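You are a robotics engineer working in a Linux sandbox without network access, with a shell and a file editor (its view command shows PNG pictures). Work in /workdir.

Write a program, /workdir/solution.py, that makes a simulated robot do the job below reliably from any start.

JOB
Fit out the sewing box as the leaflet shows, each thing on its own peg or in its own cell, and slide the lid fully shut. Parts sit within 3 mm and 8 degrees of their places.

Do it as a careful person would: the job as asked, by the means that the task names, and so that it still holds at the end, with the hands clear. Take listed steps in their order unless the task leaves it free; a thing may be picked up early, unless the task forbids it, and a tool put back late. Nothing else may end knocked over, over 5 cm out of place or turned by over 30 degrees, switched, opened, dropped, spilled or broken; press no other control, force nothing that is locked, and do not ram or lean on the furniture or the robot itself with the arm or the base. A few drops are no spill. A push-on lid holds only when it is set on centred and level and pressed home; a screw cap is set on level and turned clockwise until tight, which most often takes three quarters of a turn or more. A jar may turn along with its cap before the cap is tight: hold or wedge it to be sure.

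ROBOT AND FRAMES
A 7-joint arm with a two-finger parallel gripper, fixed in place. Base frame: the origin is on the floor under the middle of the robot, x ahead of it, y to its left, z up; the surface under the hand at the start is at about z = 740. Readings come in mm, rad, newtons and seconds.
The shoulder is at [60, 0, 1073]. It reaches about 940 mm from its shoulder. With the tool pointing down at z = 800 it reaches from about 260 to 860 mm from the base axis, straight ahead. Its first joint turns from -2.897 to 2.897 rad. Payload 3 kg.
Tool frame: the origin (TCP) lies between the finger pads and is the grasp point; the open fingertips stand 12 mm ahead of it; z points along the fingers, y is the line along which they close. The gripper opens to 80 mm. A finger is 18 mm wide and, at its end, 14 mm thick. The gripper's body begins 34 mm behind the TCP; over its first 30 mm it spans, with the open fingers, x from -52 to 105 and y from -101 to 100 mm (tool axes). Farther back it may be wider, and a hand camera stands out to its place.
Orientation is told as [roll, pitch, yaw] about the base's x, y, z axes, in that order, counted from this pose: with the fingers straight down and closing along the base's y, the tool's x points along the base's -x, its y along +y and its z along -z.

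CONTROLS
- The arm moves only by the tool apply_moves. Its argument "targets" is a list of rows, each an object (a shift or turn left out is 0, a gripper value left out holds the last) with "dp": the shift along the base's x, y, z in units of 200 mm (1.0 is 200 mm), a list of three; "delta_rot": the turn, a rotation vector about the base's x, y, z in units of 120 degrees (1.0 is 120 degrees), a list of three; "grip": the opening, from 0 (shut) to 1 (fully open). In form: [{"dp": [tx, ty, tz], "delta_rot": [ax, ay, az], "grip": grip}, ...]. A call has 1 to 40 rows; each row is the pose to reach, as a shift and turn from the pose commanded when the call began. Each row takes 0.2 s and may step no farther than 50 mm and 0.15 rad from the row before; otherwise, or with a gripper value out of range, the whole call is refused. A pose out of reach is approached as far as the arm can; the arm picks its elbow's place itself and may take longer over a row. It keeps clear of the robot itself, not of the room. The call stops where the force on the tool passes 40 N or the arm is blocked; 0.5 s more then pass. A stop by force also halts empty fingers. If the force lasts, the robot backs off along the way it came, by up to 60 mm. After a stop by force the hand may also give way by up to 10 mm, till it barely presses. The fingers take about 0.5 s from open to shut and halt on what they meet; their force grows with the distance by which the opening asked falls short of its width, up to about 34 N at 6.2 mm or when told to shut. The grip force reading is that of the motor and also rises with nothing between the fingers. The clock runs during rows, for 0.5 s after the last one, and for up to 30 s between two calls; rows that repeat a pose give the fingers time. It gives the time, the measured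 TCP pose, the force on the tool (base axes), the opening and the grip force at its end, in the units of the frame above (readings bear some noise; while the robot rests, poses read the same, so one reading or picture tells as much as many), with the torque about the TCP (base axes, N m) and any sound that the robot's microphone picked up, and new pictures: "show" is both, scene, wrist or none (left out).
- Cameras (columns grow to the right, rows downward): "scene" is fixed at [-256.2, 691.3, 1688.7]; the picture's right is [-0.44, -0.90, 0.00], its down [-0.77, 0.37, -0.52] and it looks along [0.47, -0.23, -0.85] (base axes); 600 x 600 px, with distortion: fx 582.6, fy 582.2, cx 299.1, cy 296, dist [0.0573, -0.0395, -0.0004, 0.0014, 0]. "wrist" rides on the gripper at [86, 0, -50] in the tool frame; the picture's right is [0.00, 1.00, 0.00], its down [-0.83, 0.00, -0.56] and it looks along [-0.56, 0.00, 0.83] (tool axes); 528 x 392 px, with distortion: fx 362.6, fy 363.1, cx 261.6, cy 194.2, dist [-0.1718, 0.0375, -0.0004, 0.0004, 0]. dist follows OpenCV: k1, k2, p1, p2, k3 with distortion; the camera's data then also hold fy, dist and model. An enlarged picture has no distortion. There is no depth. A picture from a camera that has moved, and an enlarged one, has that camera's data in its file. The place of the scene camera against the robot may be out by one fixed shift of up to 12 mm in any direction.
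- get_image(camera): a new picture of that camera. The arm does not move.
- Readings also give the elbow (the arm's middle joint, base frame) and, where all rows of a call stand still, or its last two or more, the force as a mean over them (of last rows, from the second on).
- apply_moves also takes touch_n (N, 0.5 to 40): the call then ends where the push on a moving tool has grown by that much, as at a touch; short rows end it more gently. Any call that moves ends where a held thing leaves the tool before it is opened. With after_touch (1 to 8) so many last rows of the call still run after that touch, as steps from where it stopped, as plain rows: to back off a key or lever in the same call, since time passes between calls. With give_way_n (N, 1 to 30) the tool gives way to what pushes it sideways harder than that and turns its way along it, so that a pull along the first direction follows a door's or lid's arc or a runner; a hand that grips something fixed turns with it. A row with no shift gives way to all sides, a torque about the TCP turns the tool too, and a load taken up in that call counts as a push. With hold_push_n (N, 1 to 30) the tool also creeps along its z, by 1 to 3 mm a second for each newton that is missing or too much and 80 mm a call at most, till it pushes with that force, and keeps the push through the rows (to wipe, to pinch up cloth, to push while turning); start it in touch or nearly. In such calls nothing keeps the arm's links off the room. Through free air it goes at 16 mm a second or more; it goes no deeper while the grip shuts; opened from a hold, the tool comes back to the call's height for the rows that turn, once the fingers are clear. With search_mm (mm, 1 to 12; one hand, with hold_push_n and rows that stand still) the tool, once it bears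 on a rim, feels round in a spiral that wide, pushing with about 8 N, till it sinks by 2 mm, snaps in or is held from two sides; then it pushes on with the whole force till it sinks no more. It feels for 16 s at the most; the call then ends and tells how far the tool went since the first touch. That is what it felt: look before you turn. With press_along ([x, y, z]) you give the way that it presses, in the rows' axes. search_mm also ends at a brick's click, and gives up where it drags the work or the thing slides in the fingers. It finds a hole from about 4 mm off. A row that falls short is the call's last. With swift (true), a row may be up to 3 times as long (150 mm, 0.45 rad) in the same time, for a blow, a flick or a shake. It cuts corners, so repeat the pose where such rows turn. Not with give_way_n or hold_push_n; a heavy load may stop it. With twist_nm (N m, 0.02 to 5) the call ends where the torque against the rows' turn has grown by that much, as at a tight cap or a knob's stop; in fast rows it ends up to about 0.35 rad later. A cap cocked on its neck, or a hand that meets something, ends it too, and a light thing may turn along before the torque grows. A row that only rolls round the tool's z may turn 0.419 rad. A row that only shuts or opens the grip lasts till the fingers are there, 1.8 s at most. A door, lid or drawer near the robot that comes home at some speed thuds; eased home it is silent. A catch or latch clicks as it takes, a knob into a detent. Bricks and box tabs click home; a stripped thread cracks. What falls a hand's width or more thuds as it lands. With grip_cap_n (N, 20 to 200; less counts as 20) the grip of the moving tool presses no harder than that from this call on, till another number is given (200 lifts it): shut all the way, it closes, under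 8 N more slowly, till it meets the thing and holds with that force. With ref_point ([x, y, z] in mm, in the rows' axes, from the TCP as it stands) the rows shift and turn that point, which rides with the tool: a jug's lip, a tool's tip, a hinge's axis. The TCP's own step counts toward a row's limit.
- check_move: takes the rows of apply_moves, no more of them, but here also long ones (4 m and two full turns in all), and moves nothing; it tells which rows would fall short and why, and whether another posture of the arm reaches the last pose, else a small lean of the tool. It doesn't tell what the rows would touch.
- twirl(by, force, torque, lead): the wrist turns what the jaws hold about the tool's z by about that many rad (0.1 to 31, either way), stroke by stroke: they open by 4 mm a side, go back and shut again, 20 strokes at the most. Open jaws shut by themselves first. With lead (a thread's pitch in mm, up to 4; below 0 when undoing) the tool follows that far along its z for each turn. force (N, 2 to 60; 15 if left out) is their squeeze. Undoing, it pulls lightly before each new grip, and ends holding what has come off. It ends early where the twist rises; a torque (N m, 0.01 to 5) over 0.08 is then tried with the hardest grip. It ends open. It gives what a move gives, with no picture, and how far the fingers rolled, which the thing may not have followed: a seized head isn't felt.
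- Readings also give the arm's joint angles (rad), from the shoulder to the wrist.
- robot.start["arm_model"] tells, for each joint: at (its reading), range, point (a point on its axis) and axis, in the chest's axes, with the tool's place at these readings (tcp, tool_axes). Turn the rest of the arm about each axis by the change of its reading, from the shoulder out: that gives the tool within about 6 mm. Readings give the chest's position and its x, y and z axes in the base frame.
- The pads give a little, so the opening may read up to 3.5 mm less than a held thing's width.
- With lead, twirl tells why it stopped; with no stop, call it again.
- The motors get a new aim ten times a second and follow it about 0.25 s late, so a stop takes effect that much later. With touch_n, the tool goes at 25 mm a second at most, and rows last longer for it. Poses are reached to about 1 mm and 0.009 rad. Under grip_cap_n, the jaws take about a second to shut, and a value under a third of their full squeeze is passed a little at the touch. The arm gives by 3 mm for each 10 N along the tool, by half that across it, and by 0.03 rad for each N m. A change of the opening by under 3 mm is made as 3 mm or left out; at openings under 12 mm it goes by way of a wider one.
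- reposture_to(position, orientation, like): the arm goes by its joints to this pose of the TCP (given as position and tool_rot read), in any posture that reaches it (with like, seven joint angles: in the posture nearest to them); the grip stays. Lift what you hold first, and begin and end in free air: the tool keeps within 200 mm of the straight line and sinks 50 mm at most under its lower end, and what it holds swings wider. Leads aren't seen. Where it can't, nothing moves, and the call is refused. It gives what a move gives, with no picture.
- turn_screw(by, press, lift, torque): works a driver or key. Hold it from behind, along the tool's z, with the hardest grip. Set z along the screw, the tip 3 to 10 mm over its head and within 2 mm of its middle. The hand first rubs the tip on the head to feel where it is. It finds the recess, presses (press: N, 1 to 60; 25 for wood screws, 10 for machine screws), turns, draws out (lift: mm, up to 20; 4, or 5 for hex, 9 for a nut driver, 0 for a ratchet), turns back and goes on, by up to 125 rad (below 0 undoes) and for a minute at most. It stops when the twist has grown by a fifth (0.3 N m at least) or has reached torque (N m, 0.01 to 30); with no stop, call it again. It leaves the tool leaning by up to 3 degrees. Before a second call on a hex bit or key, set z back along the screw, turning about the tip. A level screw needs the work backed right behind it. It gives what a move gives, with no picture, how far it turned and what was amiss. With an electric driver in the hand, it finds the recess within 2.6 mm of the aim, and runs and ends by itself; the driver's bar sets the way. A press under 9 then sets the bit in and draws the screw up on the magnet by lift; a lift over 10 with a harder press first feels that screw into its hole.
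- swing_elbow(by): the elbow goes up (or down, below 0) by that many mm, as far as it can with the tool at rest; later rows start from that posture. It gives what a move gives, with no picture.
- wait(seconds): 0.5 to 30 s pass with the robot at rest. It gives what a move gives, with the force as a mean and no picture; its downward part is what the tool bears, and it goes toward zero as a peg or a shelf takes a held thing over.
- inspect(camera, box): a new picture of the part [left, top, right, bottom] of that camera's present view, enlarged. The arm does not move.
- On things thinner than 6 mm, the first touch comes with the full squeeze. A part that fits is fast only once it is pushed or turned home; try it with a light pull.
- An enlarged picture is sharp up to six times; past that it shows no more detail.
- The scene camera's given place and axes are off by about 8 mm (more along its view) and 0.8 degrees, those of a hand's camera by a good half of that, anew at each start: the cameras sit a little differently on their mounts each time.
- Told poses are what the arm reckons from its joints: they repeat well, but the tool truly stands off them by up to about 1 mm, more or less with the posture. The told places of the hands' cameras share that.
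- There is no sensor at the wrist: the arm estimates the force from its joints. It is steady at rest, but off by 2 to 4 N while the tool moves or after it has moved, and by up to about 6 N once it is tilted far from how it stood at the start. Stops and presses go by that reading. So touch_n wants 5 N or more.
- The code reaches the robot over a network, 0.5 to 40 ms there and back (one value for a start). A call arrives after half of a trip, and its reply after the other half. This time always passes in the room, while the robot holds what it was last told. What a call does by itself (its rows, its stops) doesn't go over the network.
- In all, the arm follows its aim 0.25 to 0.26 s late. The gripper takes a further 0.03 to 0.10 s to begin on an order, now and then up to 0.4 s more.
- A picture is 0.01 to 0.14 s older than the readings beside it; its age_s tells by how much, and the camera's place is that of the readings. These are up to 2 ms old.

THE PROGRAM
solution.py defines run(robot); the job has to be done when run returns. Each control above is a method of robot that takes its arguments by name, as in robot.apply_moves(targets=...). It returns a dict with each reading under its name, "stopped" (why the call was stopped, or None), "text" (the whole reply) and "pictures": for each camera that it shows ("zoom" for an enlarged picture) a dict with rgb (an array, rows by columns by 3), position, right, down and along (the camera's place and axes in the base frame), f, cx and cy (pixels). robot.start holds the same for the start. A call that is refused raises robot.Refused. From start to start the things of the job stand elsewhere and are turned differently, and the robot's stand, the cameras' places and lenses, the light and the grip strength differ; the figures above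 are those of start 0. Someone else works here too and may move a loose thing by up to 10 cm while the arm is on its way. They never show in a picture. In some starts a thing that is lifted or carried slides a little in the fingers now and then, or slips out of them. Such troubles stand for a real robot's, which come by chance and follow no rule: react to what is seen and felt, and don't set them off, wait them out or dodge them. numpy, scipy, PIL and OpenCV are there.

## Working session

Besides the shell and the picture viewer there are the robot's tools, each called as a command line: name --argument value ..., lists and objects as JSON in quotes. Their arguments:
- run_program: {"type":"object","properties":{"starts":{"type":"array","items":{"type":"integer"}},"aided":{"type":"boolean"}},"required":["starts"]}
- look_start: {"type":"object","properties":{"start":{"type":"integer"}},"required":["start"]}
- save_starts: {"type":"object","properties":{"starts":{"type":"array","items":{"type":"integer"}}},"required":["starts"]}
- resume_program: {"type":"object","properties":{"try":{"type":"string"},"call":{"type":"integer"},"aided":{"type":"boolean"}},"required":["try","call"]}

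Start 0 reads:
clock: 0.0
position: [444.0, 326.9, 1092.1]
tool_rot: [0.0, 0.0, 0.0]
ft_force: [0.0, 0.0, 0.0]
ft_torque: [0.0, 0.0, 0.0]
gripper_width: 80.1
grip_force: 0.0
joint angles: [0.675, -0.145, 0.028, 2.18, 0.003, 1.107, 0.702]
elbow: [87.0, 23.8, 1398.0]
chest position: [0.1, 0.1, 1073.1]
chest axes: [[1.0, 0.0, 0.0], [0.0, 1.0, 0.0], [0.0, 0.0, 1.0]]
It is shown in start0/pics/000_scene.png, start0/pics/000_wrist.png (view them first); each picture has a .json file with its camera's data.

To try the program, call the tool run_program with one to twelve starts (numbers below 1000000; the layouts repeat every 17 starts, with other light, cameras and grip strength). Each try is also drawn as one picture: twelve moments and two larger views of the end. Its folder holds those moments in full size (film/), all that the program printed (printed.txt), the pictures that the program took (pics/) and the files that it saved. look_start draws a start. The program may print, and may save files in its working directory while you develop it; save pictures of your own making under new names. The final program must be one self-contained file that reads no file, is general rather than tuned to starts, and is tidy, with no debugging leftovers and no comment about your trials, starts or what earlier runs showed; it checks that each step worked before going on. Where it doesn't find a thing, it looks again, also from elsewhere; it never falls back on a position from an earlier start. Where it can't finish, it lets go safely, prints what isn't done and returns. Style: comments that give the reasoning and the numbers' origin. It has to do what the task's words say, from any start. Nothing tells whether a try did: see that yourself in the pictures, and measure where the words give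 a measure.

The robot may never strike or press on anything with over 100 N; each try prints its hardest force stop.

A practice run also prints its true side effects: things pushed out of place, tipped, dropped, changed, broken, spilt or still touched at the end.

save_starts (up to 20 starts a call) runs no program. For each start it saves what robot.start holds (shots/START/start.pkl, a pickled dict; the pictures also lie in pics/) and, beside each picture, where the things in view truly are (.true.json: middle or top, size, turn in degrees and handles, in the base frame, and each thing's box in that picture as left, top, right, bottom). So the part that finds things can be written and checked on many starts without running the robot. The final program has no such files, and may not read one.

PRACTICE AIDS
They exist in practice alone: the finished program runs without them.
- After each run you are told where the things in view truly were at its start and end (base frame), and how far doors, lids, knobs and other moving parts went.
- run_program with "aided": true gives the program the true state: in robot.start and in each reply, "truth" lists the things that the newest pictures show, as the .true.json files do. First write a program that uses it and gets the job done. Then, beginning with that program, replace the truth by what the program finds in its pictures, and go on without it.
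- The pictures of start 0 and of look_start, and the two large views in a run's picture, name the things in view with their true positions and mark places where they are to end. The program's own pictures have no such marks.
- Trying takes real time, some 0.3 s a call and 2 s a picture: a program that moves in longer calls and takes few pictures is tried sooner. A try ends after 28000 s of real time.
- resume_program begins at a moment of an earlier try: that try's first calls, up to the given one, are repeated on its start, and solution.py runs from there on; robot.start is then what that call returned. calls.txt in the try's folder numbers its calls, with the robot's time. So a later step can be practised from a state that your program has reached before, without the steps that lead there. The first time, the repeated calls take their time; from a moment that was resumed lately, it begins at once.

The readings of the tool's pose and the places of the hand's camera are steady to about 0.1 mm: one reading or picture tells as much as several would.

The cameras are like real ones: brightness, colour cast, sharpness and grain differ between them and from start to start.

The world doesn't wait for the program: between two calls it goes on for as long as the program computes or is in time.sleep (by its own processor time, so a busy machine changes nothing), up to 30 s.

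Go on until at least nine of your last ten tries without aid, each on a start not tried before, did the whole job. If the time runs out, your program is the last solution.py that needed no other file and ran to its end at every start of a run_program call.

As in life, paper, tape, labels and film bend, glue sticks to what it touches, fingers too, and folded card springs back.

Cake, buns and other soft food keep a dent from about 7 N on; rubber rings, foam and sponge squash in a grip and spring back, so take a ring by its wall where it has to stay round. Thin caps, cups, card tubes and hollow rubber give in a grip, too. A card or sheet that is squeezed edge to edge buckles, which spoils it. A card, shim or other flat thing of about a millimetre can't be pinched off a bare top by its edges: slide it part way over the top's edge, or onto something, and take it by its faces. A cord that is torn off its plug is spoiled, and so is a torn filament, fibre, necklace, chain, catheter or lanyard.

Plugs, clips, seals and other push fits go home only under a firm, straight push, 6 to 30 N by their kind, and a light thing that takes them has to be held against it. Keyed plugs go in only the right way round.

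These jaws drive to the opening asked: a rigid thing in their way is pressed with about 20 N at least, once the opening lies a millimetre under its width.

```bash
cd /workdir; ls -laR . | head -50; cat start0/pics/*.json; nproc; free -g; python3 -V; python3 -c "import cv2, numpy, scipy; print(cv2.__version__, numpy.__version__, scipy.__version__)"
```

```text
.:
total 16
drwxr-xr-x  4 agent agent 4096 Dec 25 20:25 .
drwxr-xr-x 22 root  root  4096 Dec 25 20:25 ..
drwxr-xr-x  2 agent agent 4096 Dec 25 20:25 pics
drwxr-xr-x  3 agent agent 4096 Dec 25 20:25 start0

./pics:
total 8
drwxr-xr-x 2 agent agent 4096 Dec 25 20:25 .
drwxr-xr-x 4 agent agent 4096 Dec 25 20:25 ..

./start0:
total 12
drwxr-xr-x 3 agent agent 4096 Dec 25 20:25 .
drwxr-xr-x 4 agent agent 4096 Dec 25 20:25 ..
drwxr-xr-x 2 agent agent 4096 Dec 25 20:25 pics

./start0/pics:
total 924
drwxr-xr-x 2 agent agent   4096 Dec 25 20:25 .
drwxr-xr-x 3 agent agent   4096 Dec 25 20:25 ..
-rw-r--r-- 1 agent agent    277 Jan  1  1970 000_scene.json
-rw-r--r-- 1 agent agent 576911 Jan  1  1970 000_scene.png
-rw-r--r-- 1 agent agent    272 Jan  1  1970 000_wrist.json
-rw-r--r-- 1 agent agent 349333 Jan  1  1970 000_wrist.png
{"position": [-256.2, 691.3, 1688.7], "right": [-0.4391, -0.8985, 0.0], "down": [-0.7663, 0.3745, -0.5221], "along": [0.4691, -0.2292, -0.8529], "f": 582.6, "cx": 299.1, "cy": 296.0, "fy": 582.2, "dist": [0.0573, -0.0395, -0.0004, 0.0014, 0], "model": "radial", "age_s": 0.074}{"position": [358.6, 327.2, 1142.1], "right": [-0.0005, 1.0, 0.0005], "down": [0.8268, 0.0001, 0.5626], "along": [0.5626, 0.0006, -0.8268], "f": 362.6, "cx": 261.6, "cy": 194.2, "fy": 363.1, "dist": [-0.1718, 0.0375, -0.0004, 0.0004, 0], "model": "radial", "age_s": 0.025}2
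               total        used        free      shared  buff/cache   available
Mem:               3           0           3           0           0           3
Swap:              0           0           0
Python 3.13.15
4.12.0 2.3.5 1.16.1
```

View /workdir/start0/pics/000_scene.png

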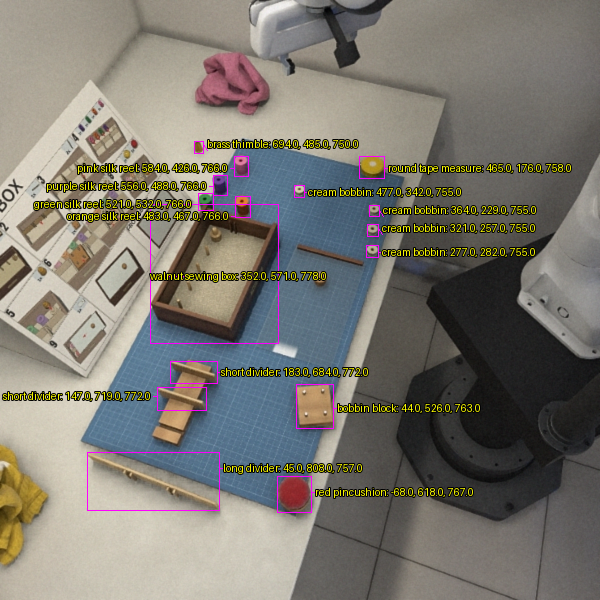

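View /workdir/start0/pics/000_wrist.png

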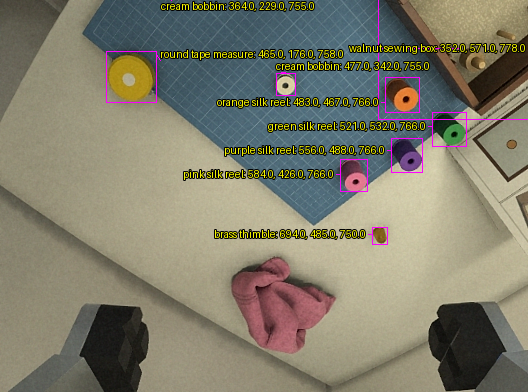

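save_starts --starts '[0,1,2,3,4,5,6,7,8,9,10,11,12,13,14,15,16]'

```text
shots/0: start.pkl, pics/000_scene.true.json, pics/000_wrist.true.json
shots/1: start.pkl, pics/000_scene.true.json, pics/000_wrist.true.json
shots/2: start.pkl, pics/000_scene.true.json, pics/000_wrist.true.json
shots/3: start.pkl, pics/000_scene.true.json, pics/000_wrist.true.json
shots/4: start.pkl, pics/000_scene.true.json, pics/000_wrist.true.json
shots/5: start.pkl, pics/000_scene.true.json, pics/000_wrist.true.json
shots/6: start.pkl, pics/000_scene.true.json, pics/000_wrist.true.json
shots/7: start.pkl, pics/000_scene.true.json, pics/000_wrist.true.json
shots/8: start.pkl, pics/000_scene.true.json, pics/000_wrist.true.json
shots/9: start.pkl, pics/000_scene.true.json, pics/000_wrist.true.json
shots/10: start.pkl, pics/000_scene.true.json, pics/000_wrist.true.json
shots/11: start.pkl, pics/000_scene.true.json, pics/000_wrist.true.json
shots/12: start.pkl, pics/000_scene.true.json, pics/000_wrist.true.json
shots/13: start.pkl, pics/000_scene.true.json, pics/000_wrist.true.json
shots/14: start.pkl, pics/000_scene.true.json, pics/000_wrist.true.json
shots/15: start.pkl, pics/000_scene.true.json, pics/000_wrist.true.json
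shots/16: start.pkl, pics/000_scene.true.json, pics/000_wrist.true.json
```

look_start --start 1

```text
clock: 0.0
position: [386.6, 138.5, 1099.6]
tool_rot: [0.0, 0.0, -0.002]
ft_force: [0.0, 0.0, 0.0]
ft_torque: [0.0, 0.0, 0.0]
gripper_width: 80.1
grip_force: 0.0
joint angles: [0.393, -0.63, 0.007, 2.592, 0.005, 1.18, 0.398]
elbow: [-50.9, -44.9, 1376.8]
chest position: [-0.0, 0.0, 1073.0]
chest axes: [[1.0, 0.0, 0.0], [0.0, 1.0, 0.0], [0.0, 0.0, 1.0]]
pictures: runs/002_start1/pics/000_scene.png, runs/002_start1/pics/000_wrist.png
```

```bash
cd /workdir; ls -R shots/0 runs; cat shots/0/pics/000_scene.true.json; echo; python3 -c "
import pickle
d=pickle.load(open('shots/0/start.pkl','rb'))
for k,v in d.items():
    if k=='pictures':
        for c,p in v.items(): print(c,{a:(b if a!='rgb' else b.shape) for a,b in p.items()})
    else: print(k,':',v)
"
```

```text
runs:
002_start1

runs/002_start1:
pics

runs/002_start1/pics:
000_scene.json
000_scene.png
000_wrist.json
000_wrist.png

shots/0:
pics
start.pkl

shots/0/pics:
000_scene.json
000_scene.png
000_scene.true.json
000_wrist.json
000_wrist.png
000_wrist.true.json
{"time_s": 0.0, "things": [{"name": "walnut sewing box", "centre": [352.0, 571.0, 778.0], "size": [236.0, 151.0, 59.0], "yaw": -45.0, "tilt": 0, "foot_top_z": [749.0, 808.0], "box": [150, 204, 278, 343]}, {"name": "long divider", "centre": [45.0, 808.0, 757.0], "size": [219.0, 10.0, 34.0], "yaw": -136.0, "tilt": 0, "foot_top_z": [740.0, 774.0], "box": [87, 452, 219, 510]}, {"name": "short divider", "centre": [147.0, 719.0, 772.0], "size": [79.0, 5.0, 34.0], "yaw": 45.0, "tilt": 0, "foot_top_z": [755.0, 789.0], "box": [157, 387, 206, 410]}, {"name": "short divider", "centre": [183.0, 684.0, 772.0], "size": [79.0, 5.0, 34.0], "yaw": 45.0, "tilt": 0, "foot_top_z":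 [755.0, 789.0], "box": [170, 361, 217, 383]}, {"name": "pink silk reel", "centre": [584.0, 426.0, 766.0], "size": [26.0, 25.0, 34.0], "yaw": -177.0, "tilt": 0, "foot_top_z": [749.0, 783.0], "box": [234, 156, 248, 176]}, {"name": "orange silk reel", "centre": [483.0, 467.0, 766.0], "size": [26.0, 25.0, 34.0], "yaw": 160.0, "tilt": 0, "foot_top_z": [749.0, 783.0], "box": [235, 196, 250, 217]}, {"name": "green silk reel", "centre": [521.0, 532.0, 766.0], "size": [26.0, 25.0, 34.0], "yaw": 132.0, "tilt": 0, "foot_top_z": [749.0, 783.0], "box": [198, 193, 213, 210]}, {"name": "purple silk reel", "centre": [556.0, 488.0, 766.0], "size": [26.0, 25.0, 34.0], "yaw": 133.0, "tilt": 0, "foot_top_z": [749.0, 783.0], "box": [213, 175, 227, 195]}, {"name": "brass thimble", "centre": [694.0, 485.0, 750.0], "size": [18.0, 17.0, 21.0], "yaw": -154.0, "tilt": 0, "foot_top_z": [740.0, 761.0], "box": [194, 141, 203, 153]}, {"name": "bobbin block", "centre": [44.0, 526.0, 763.0], "size": [56.0, 66.0, 29.0], "yaw": -111.0, "tilt": 0, "foot_top_z": [749.0, 778.0], "box": [296, 384, 333, 428]}, {"name": "cream bobbin", "centre": [477.0, 342.0, 755.0], "size": [20.0, 20.0, 12.0], "yaw": -30.0, "tilt": 0, "foot_top_z": [749.0, 760.0], "box": [294, 185, 304, 197]}, {"name": "cream bobbin", "centre": [364.0, 229.0, 755.0], "size": [20.0, 20.0, 12.0], "yaw": -158.0, "tilt": 0, "foot_top_z": [749.0, 760.0], "box": [369, 205, 379, 216]}, {"name": "cream bobbin", "centre": [277.0, 282.0, 755.0], "size": [20.0, 20.0, 12.0], "yaw": 14.0, "tilt": 0, "foot_top_z": [749.0, 760.0], "box": [366, 245, 378, 257]}, {"name": "cream bobbin", "centre": [321.0, 257.0, 755.0], "size": [20.0, 20.0, 12.0], "yaw": 167.0, "tilt": 0, "foot_top_z": [749.0, 760.0], "box": [367, 224, 378, 236]}, {"name": "red pincushion", "centre":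 [-68.0, 618.0, 767.0], "size": [50.0, 50.0, 36.0], "yaw": -21.0, "tilt": 0, "foot_top_z": [749.0, 784.0], "box": [277, 476, 311, 512]}, {"name": "round tape measure", "centre": [465.0, 176.0, 758.0], "size": [50.0, 50.0, 18.0], "yaw": 50.0, "tilt": 0, "foot_top_z": [749.0, 767.0], "box": [359, 156, 384, 178]}]}
stopped : None
text : clock: 0.0
position: [444.0, 326.9, 1092.1]
tool_rot: [0.0, 0.0, 0.0]
ft_force: [0.0, 0.0, 0.0]
ft_torque: [0.0, 0.0, 0.0]
gripper_width: 80.1
grip_force: 0.0
joint angles: [0.675, -0.145, 0.028, 2.18, 0.003, 1.107, 0.702]
elbow: [87.0, 23.8, 1398.0]
chest position: [0.1, 0.1, 1073.1]
chest axes: [[1.0, 0.0, 0.0], [0.0, 1.0, 0.0], [0.0, 0.0, 1.0]]
clock : 0.0
position : [444.0, 326.9, 1092.1]
tool_rot : [0.0, 0.0, 0.0]
ft_force : [0.0, 0.0, 0.0]
ft_torque : [0.0, 0.0, 0.0]
gripper_width : 80.1
grip_force : 0.0
joint angles : [0.675, -0.145, 0.028, 2.18, 0.003, 1.107, 0.702]
elbow : [87.0, 23.8, 1398.0]
chest position : [0.1, 0.1, 1073.1]
chest axes : [[1.0, 0.0, 0.0], [0.0, 1.0, 0.0], [0.0, 0.0, 1.0]]
scene {'position': array([-256.2,  691.3, 1688.7]), 'right': array([-0.4391, -0.8985,  0.    ]), 'down': array([-0.7663,  0.3745, -0.5221]), 'along': array([ 0.4691, -0.2292, -0.8529]), 'f': 582.6, 'cx': 299.1, 'cy': 296.0, 'fy': 582.2, 'dist': array([ 0.0573, -0.0395, -0.0004,  0.0014,  0.    ]), 'model': 'radial', 'age_s': 0.074, 'rgb': (600, 600, 3)}
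wrist {'position': array([ 358.6,  327.2, 1142.1]), 'right': array([-5.e-04,  1.e+00,  5.e-04]), 'down': array([8.268e-01, 1.000e-04, 5.626e-01]), 'along': array([ 5.626e-01,  6.000e-04, -8.268e-01]), 'f': 362.6, 'cx': 261.6, 'cy': 194.2, 'fy': 363.1, 'dist': array([-0.1718,  0.0375, -0.0004,  0.0004,  0.    ]), 'model': 'radial', 'age_s': 0.025, 'rgb': (392, 528, 3)}
arm_model : {'at': [0.67614, -0.14469, 0.02793, 2.18027, 0.00436, 1.10654, 0.7018], 'range': [[-2.86234, 2.86234], [-1.72788, 1.72788], [-2.86234, 2.86234], [0.10472, 3.03687], [-2.86234, 2.86234], [-0.57596, 3.12414], [-3.64774, 2.07694]], 'point': [[60.0, 0.0, 0.0], [60.0, 0.0, 0.0], [24.5, -28.5, 312.7], [86.7, 24.4, 324.6], [376.8, 270.1, 226.2], [376.8, 270.1, 226.2], [444.0, 326.9, 119.2]], 'axis': [[0.0, 0.0, 1.0], [-0.6258, 0.78, 0.0], [-0.1125, -0.0903, 0.9895], [-0.6472, 0.7623, -0.004], [0.6827, 0.5772, -0.4482], [-0.6457, 0.7636, -0.0001], [-0.0003, -0.0004, -1.0]], 'slides': [False, False, False, False, False, False, False], 'tcp': [443.9, 326.9, 19.2], 'tool_axes': [[-1.0, -0.0001, 0.0003], [-0.0001, 1.0, -0.0004], [-0.0003, -0.0004, -1.0]]}
```

View /workdir/runs/002_start1/pics/000_scene.png

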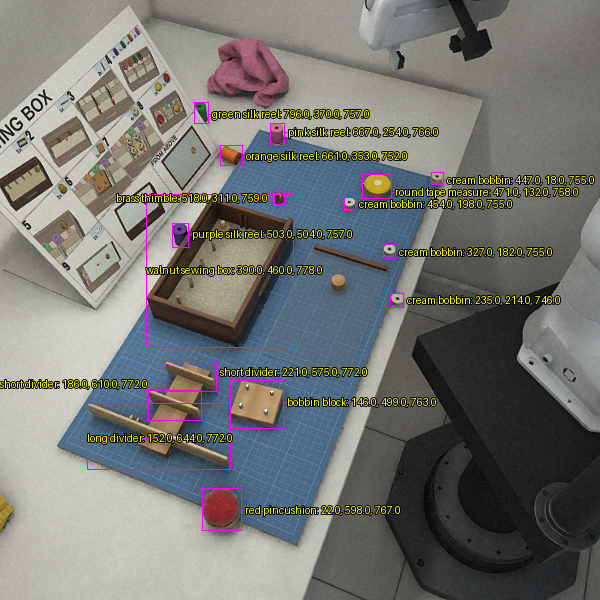

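```bash
cd /workdir; mkdir -p v; python3 -c "
import pickle, numpy as np, cv2, json
ims=[]
for s in range(17):
    d=pickle.load(open(f'shots/{s}/start.pkl','rb'))
    im=d['pictures']['scene']['rgb'][:,:,::-1].copy()
    cv2.putText(im,str(s),(10,30),0,1,(0,0,255),2)
    ims.append(im)
    print('---',s,d['position'],d['tool_rot'],d['pictures']['scene']['position'],d['pictures']['scene']['along'], d['pictures']['scene']['f'], d['pictures']['wrist']['f'],d['pictures']['wrist']['dist'])
    T={}
    t=json.load(open(f'shots/{s}/pics/000_scene.true.json'))
    for th in t['things']:
        print('   ',th['name'],th['centre'],th['size'],th['yaw'],th['tilt'],th['foot_top_z'], {k:v for k,v in th.items() if k not in ('name','centre','size','yaw','tilt','foot_top_z','box')} or '')
ims.append(ims[0]*0)
for k in range(3):
    g=ims[6*k:6*k+6]
    cv2.imwrite(f'v/all{k}.png',np.vstack([np.hstack(g[:3]),np.hstack(g[3:])]))
" > v/list.txt; head -120 v/list.txt
```

```text
--- 0 [444.0, 326.9, 1092.1] [0.0, 0.0, 0.0] [-256.2  691.3 1688.7] [ 0.4691 -0.2292 -0.8529] 582.6 362.6 [-0.1718  0.0375 -0.0004  0.0004  0.    ]
    walnut sewing box [352.0, 571.0, 778.0] [236.0, 151.0, 59.0] -45.0 0 [749.0, 808.0] 
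    long divider [45.0, 808.0, 757.0] [219.0, 10.0, 34.0] -136.0 0 [740.0, 774.0] 
    short divider [147.0, 719.0, 772.0] [79.0, 5.0, 34.0] 45.0 0 [755.0, 789.0] 
    short divider [183.0, 684.0, 772.0] [79.0, 5.0, 34.0] 45.0 0 [755.0, 789.0] 
    pink silk reel [584.0, 426.0, 766.0] [26.0, 25.0, 34.0] -177.0 0 [749.0, 783.0] 
    orange silk reel [483.0, 467.0, 766.0] [26.0, 25.0, 34.0] 160.0 0 [749.0, 783.0] 
    green silk reel [521.0, 532.0, 766.0] [26.0, 25.0, 34.0] 132.0 0 [749.0, 783.0] 
    purple silk reel [556.0, 488.0, 766.0] [26.0, 25.0, 34.0] 133.0 0 [749.0, 783.0] 
    brass thimble [694.0, 485.0, 750.0] [18.0, 17.0, 21.0] -154.0 0 [740.0, 761.0] 
    bobbin block [44.0, 526.0, 763.0] [56.0, 66.0, 29.0] -111.0 0 [749.0, 778.0] 
    cream bobbin [477.0, 342.0, 755.0] [20.0, 20.0, 12.0] -30.0 0 [749.0, 760.0] 
    cream bobbin [364.0, 229.0, 755.0] [20.0, 20.0, 12.0] -158.0 0 [749.0, 760.0] 
    cream bobbin [277.0, 282.0, 755.0] [20.0, 20.0, 12.0] 14.0 0 [749.0, 760.0] 
    cream bobbin [321.0, 257.0, 755.0] [20.0, 20.0, 12.0] 167.0 0 [749.0, 760.0] 
    red pincushion [-68.0, 618.0, 767.0] [50.0, 50.0, 36.0] -21.0 0 [749.0, 784.0] 
    round tape measure [465.0, 176.0, 758.0] [50.0, 50.0, 18.0] 50.0 0 [749.0, 767.0] 
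--- 1 [386.6, 138.5, 1099.6] [0.0, 0.0, -0.002] [-264.   599.7 1650.1] [ 0.5206 -0.223  -0.8242] 647.7 362.6 [-0.1718  0.0375 -0.0004  0.0004  0.    ]
    walnut sewing box [390.0, 460.0, 778.0] [236.0, 151.0, 59.0] -45.0 0 [749.0, 808.0] 
    long divider [152.0, 644.0, 772.0] [219.0, 10.0, 34.0] 45.0 0 [755.0, 789.0] 
    short divider [186.0, 610.0, 772.0] [79.0, 5.0, 34.0] 45.0 0 [755.0, 789.0] 
    short divider [221.0, 575.0, 772.0] [79.0, 5.0, 34.0] 45.0 0 [755.0, 789.0] 
    pink silk reel [667.0, 254.0, 766.0] [26.0, 25.0, 34.0] -7.0 0 [749.0, 783.0] 
    orange silk reel [661.0, 353.0, 752.0] [26.0, 25.0, 34.0] 123.0 90 [735.0, 770.0] 
    green silk reel [796.0, 370.0, 757.0] [26.0, 25.0, 34.0] -94.0 0 [740.0, 774.0] 
    purple silk reel [503.0, 504.0, 757.0] [26.0, 25.0, 34.0] -151.0 0 [740.0, 774.0] 
    brass thimble [518.0, 311.0, 759.0] [18.0, 17.0, 21.0] 33.0 0 [749.0, 770.0] 
    bobbin block [146.0, 499.0, 763.0] [56.0, 66.0, 29.0] 142.0 0 [749.0, 778.0] 
    cream bobbin [327.0, 182.0, 755.0] [20.0, 20.0, 12.0] -158.0 0 [749.0, 760.0] 
    cream bobbin [235.0, 214.0, 746.0] [20.0, 20.0, 12.0] -59.0 0 [740.0, 751.0] 
    cream bobbin [454.0, 198.0, 755.0] [20.0, 20.0, 12.0] 127.0 0 [749.0, 760.0] 
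    cream bobbin [447.0, 18.0, 755.0] [20.0, 20.0, 12.0] -136.0 0 [749.0, 760.0] 
    red pincushion [22.0, 598.0, 767.0] [50.0, 50.0, 36.0] -75.0 0 [749.0, 785.0] 
    round tape measure [471.0, 132.0, 758.0] [50.0, 50.0, 18.0] 53.0 0 [749.0, 767.0] 
--- 2 [196.7, 361.5, 1042.9] [0.0, 0.0, 0.0] [-683.5  722.8 1701.3] [ 0.7327 -0.2331 -0.6394] 785.2 362.6 [-0.1718  0.0375 -0.0004  0.0004  0.    ]
    walnut sewing box [460.0, 531.0, 778.0] [236.0, 151.0, 59.0] -45.0 0 [749.0, 808.0] 
    long divider [190.0, 725.0, 766.0] [219.0, 10.0, 34.0] -115.0 0 [749.0, 783.0] 
    short divider [257.0, 681.0, 772.0] [79.0, 5.0, 34.0] 45.0 0 [755.0, 789.0] 
    short divider [292.0, 646.0, 772.0] [79.0, 5.0, 34.0] 45.0 0 [755.0, 789.0] 
    pink silk reel [601.0, 341.0, 766.0] [26.0, 25.0, 34.0] 157.0 0 [749.0, 783.0] 
    orange silk reel [786.0, 407.0, 757.0] [26.0, 25.0, 34.0] 26.0 0 [740.0, 774.0] 
    green silk reel [634.0, 424.0, 766.0] [26.0, 25.0, 34.0] -128.0 0 [749.0, 783.0] 
    purple silk reel [649.0, 475.0, 766.0] [26.0, 25.0, 34.0] -148.0 0 [749.0, 783.0] 
    brass thimble [737.0, 471.0, 750.0] [18.0, 17.0, 21.0] 13.0 0 [740.0, 761.0] 
    bobbin block [156.0, 537.0, 763.0] [56.0, 66.0, 29.0] -154.0 0 [749.0, 778.0] 
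    cream bobbin [270.0, 540.0, 755.0] [20.0, 20.0, 12.0] -18.0 0 [749.0, 760.0] 
    cream bobbin [535.0, 257.0, 755.0] [20.0, 20.0, 12.0] 69.0 0 [749.0, 760.0] 
    cream bobbin [372.0, 210.0, 749.0] [20.0, 20.0, 12.0] -43.0 90 [736.0, 763.0] 
    cream bobbin [534.0, 364.0, 755.0] [20.0, 20.0, 12.0] 71.0 0 [749.0, 760.0] 
    red pincushion [66.0, 630.0, 767.0] [50.0, 50.0, 36.0] 153.0 0 [749.0, 784.0] 
    round tape measure [421.0, 259.0, 758.0] [50.0, 50.0, 18.0] 40.0 0 [749.0, 767.0] 
--- 3 [425.5, 326.2, 1040.6] [0.0, 0.0, 0.0] [-690.8  699.4 1679.9] [ 0.7629 -0.1784 -0.6213] 801.7 362.6 [-0.1718  0.0375 -0.0004  0.0004  0.    ]
    walnut sewing box [460.0, 531.0, 778.0] [236.0, 151.0, 59.0] -45.0 0 [749.0, 808.0] 
    long divider [223.0, 715.0, 772.0] [219.0, 10.0, 34.0] 45.0 0 [755.0, 789.0] 
    short divider [257.0, 681.0, 772.0] [79.0, 5.0, 34.0] 45.0 0 [755.0, 789.0] 
    short divider [292.0, 646.0, 772.0] [79.0, 5.0, 34.0] 45.0 0 [755.0, 789.0] 
    pink silk reel [588.0, 574.0, 757.0] [26.0, 25.0, 34.0] 151.0 0 [740.0, 774.0] 
    orange silk reel [720.0, 455.0, 757.0] [26.0, 25.0, 34.0] -47.0 0 [740.0, 774.0] 
    green silk reel [787.0, 360.0, 757.0] [26.0, 25.0, 34.0] -32.0 0 [740.0, 774.0] 
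    purple silk reel [551.0, 620.0, 752.0] [26.0, 25.0, 34.0] -37.0 90 [735.0, 770.0] 
    brass thimble [703.0, 373.0, 759.0] [18.0, 17.0, 21.0] -127.0 0 [749.0, 770.0] 
    bobbin block [171.0, 512.0, 763.0] [56.0, 66.0, 29.0] 73.0 0 [749.0, 778.0] 
    cream bobbin [483.0, 250.0, 755.0] [20.0, 20.0, 12.0] 127.0 0 [749.0, 760.0] 
    cream bobbin [550.0, 356.0, 755.0] [20.0, 20.0, 12.0] -53.0 0 [749.0, 760.0] 
    cream bobbin [503.0, 302.0, 755.0] [20.0, 20.0, 12.0] 71.0 0 [749.0, 760.0] 
    cream bobbin [439.0, 227.0, 755.0] [20.0, 20.0, 12.0] -16.0 0 [749.0, 760.0] 
    red pincushion [116.0, 752.0, 758.0] [50.0, 50.0, 36.0] -29.0 0 [740.0, 775.0] 
    round tape measure [573.0, 160.0, 758.0] [50.0, 50.0, 18.0] 164.0 0 [749.0, 767.0] 
--- 4 [467.7, 129.0, 1017.9] [0.0, 0.0, 0.0] [-196.   612.9 1701.2] [ 0.4726 -0.2317 -0.8503] 649.5 362.6 [-0.1718  0.0375 -0.0004  0.0004  0.    ]
    walnut sewing box [460.0, 460.0, 778.0] [236.0, 151.0, 59.0] -45.0 0 [749.0, 808.0] 
    long divider [223.0, 644.0, 772.0] [219.0, 10.0, 34.0] 45.0 0 [755.0, 789.0] 
    short divider [257.0, 610.0, 772.0] [79.0, 5.0, 34.0] 45.0 0 [755.0, 789.0] 
    short divider [292.0, 575.0, 772.0] [79.0, 5.0, 34.0] 45.0 0 [755.0, 789.0] 
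    pink silk reel [586.0, 340.0, 766.0] [26.0, 25.0, 34.0] 42.0 0 [749.0, 783.0] 
    orange silk reel [666.0, 410.0, 757.0] [26.0, 25.0, 34.0] -121.0 0 [740.0, 774.0] 
    green silk reel [757.0, 330.0, 757.0] [26.0, 25.0, 34.0] -98.0 0 [740.0, 774.0] 
    purple silk reel [834.0, 349.0, 757.0] [26.0, 25.0, 34.0] 65.0 0 [740.0, 774.0] 
    brass thimble [750.0, 271.0, 759.0] [18.0, 17.0, 21.0] -30.0 0 [749.0, 770.0] 
    bobbin block [201.0, 486.0, 763.0] [56.0, 66.0, 29.0] -92.0 0 [749.0, 778.0] 
    cream bobbin [503.0, 289.0, 755.0] [20.0, 20.0, 12.0] -111.0 0 [749.0, 760.0] 
    cream bobbin [421.0, 170.0, 755.0] [20.0, 20.0, 12.0] -162.0 0 [749.0, 760.0] 
    cream bobbin [564.0, 103.0, 755.0] [20.0, 20.0, 12.0] -159.0 0 [749.0, 760.0] 
    cream bobbin [503.0, 19.0, 749.0] [20.0, 20.0, 12.0] -51.0 90 [736.0, 763.0] 
    red pincushion [84.0, 668.0, 758.0] [50.0, 50.0, 36.0] -58.0 0 [740.0, 775.0] 
    round tape measure [512.0, 137.0, 758.0] [50.0, 50.0, 18.0] -109.0 0 [749.0, 767.0] 
--- 5 [315.4, 462.6, 1086.9] [0.0, 0.0, 0.0] [-365.7  889.3 1400.2] [ 0.6575 -0.4574 -0.5987] 589.6 362.6 [-0.1718  0.0375 -0.0004  0.0004  0.    ]
    walnut sewing box [385.0, 606.0, 778.0] [236.0, 151.0, 59.0] -53.0 0 [749.0, 808.0] 
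    long divider [117.0, 750.0, 772.0] [219.0, 10.0, 34.0] 45.0 0 [755.0, 789.0] 
    short divider [151.0, 716.0, 772.0] [79.0, 5.0, 34.0] 45.0 0 [755.0, 789.0] 
    short divider [186.0, 681.0, 772.0] [79.0, 5.0, 34.0] 45.0 0 [755.0, 789.0] 
    pink silk reel [633.0, 357.0, 766.0] [26.0, 25.0, 34.0] 124.0 0 [749.0, 783.0] 
    orange silk reel [599.0, 500.0, 752.0] [26.0, 25.0, 34.0] 139.0 90 [736.0, 769.0] 
    green silk reel [424.0, 426.0, 766.0] [26.0, 25.0, 34.0] -123.0 0 [749.0, 783.0] 
    purple silk reel [486.0, 407.0, 766.0] [26.0, 25.0, 34.0] -97.0 0 [749.0, 783.0] 
    brass thimble [688.0, 466.0, 750.0] [18.0, 17.0, 21.0] 80.0 0 [740.0, 761.0] 
    bobbin block [134.0, 579.0, 763.0] [56.0, 66.0, 29.0] -126.0 0 [749.0, 778.0] 
    cream bobbin [270.0, 272.0, 755.0] [20.0, 20.0, 12.0] -120.0 0 [749.0, 760.0] 
    cream bobbin [407.0, 376.0, 755.0] [20.0, 20.0, 12.0] -18.0 0 [749.0, 760.0] 
    cream bobbin [328.0, 226.0, 755.0] [20.0, 20.0, 12.0] -127.0 0 [749.0, 760.0] 
    cream bobbin [338.0, 337.0, 755.0] [20.0, 20.0, 12.0] -65.0 0 [749.0, 760.0] 
    red pincushion [10.0, 552.0, 767.0] [50.0, 50.0, 36.0] -98.0 0 [749.0, 784.0] 
    round tape measure [425.0, 250.0, 758.0] [50.0, 50.0, 18.0] 148.0 0 [749.0, 767.0] 
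--- 6 [408.5, 67.1, 1011.4] [-0.002, 0.0, 0.0] [-636.2  765.2 1793.2] [ 0.6568 -0.2376 -0.7156] 801.7 362.6 [-0.1718  0.0375 -0.0004  0.0004  0.    ]
    walnut sewing box [460.0, 531.0, 778.0] [236.0, 151.0, 59.0] -45.0 0 [749.0, 808.0] 
    long divider [175.0, 781.0, 752.0] [219.0, 10.0, 34.0] 6.0 94 [740.0, 765.0] 
    short divider [257.0, 681.0, 772.0] [79.0, 5.0, 34.0] 45.0 0 [755.0, 789.0] 
    short divider [292.0, 646.0, 772.0] [79.0, 5.0, 34.0] 45.0 0 [755.0, 789.0] 
    pink silk reel [734.0, 451.0, 757.0] [26.0, 25.0, 34.0] -24.0 0 [740.0, 774.0] 
    orange silk reel [545.0, 621.0, 757.0] [26.0, 25.0, 34.0] -156.0 0 [740.0, 774.0] 
    green silk reel [596.0, 582.0, 757.0] [26.0, 25.0, 34.0] 91.0 0 [740.0, 774.0] 
    purple silk reel [813.0, 456.0, 757.0] [26.0, 25.0, 34.0] -83.0 0 [740.0, 774.0] 
    brass thimble [773.0, 315.0, 748.0] [18.0, 17.0, 21.0] -100.0 95 [735.0, 761.0] 
    bobbin block [146.0, 462.0, 763.0] [56.0, 66.0, 29.0] -134.0 0 [749.0, 778.0] 
    cream bobbin [530.0, 132.0, 755.0] [20.0, 20.0, 12.0] -101.0 0 [749.0, 760.0] 
    cream bobbin [479.0, 214.0, 755.0] [20.0, 20.0, 12.0] -133.0 0 [749.0, 760.0] 
    cream bobbin [380.0, 243.0, 755.0] [20.0, 20.0, 12.0] -43.0 0 [749.0, 760.0] 
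    cream bobbin [455.0, 129.0, 749.0] [20.0, 20.0, 12.0] -40.0 90 [736.0, 763.0] 
    red pincushion [17.0, 721.0, 758.0] [50.0, 50.0, 36.0] 11.0 0 [740.0, 775.0] 
    round tape measure [586.0, 152.0, 758.0] [50.0, 50.0, 18.0] 131.0 0 [749.0, 767.0] 
--- 7 [429.7, -70.2, 1034.2] [0.0, 0.0, 0.0] [ 193.   887.4 1820. ] [ 0.3229 -0.5664 -0.7582] 763.4 362.6 [-0.1718  0.0375 -0.0004  0.0004  0.    ]
```

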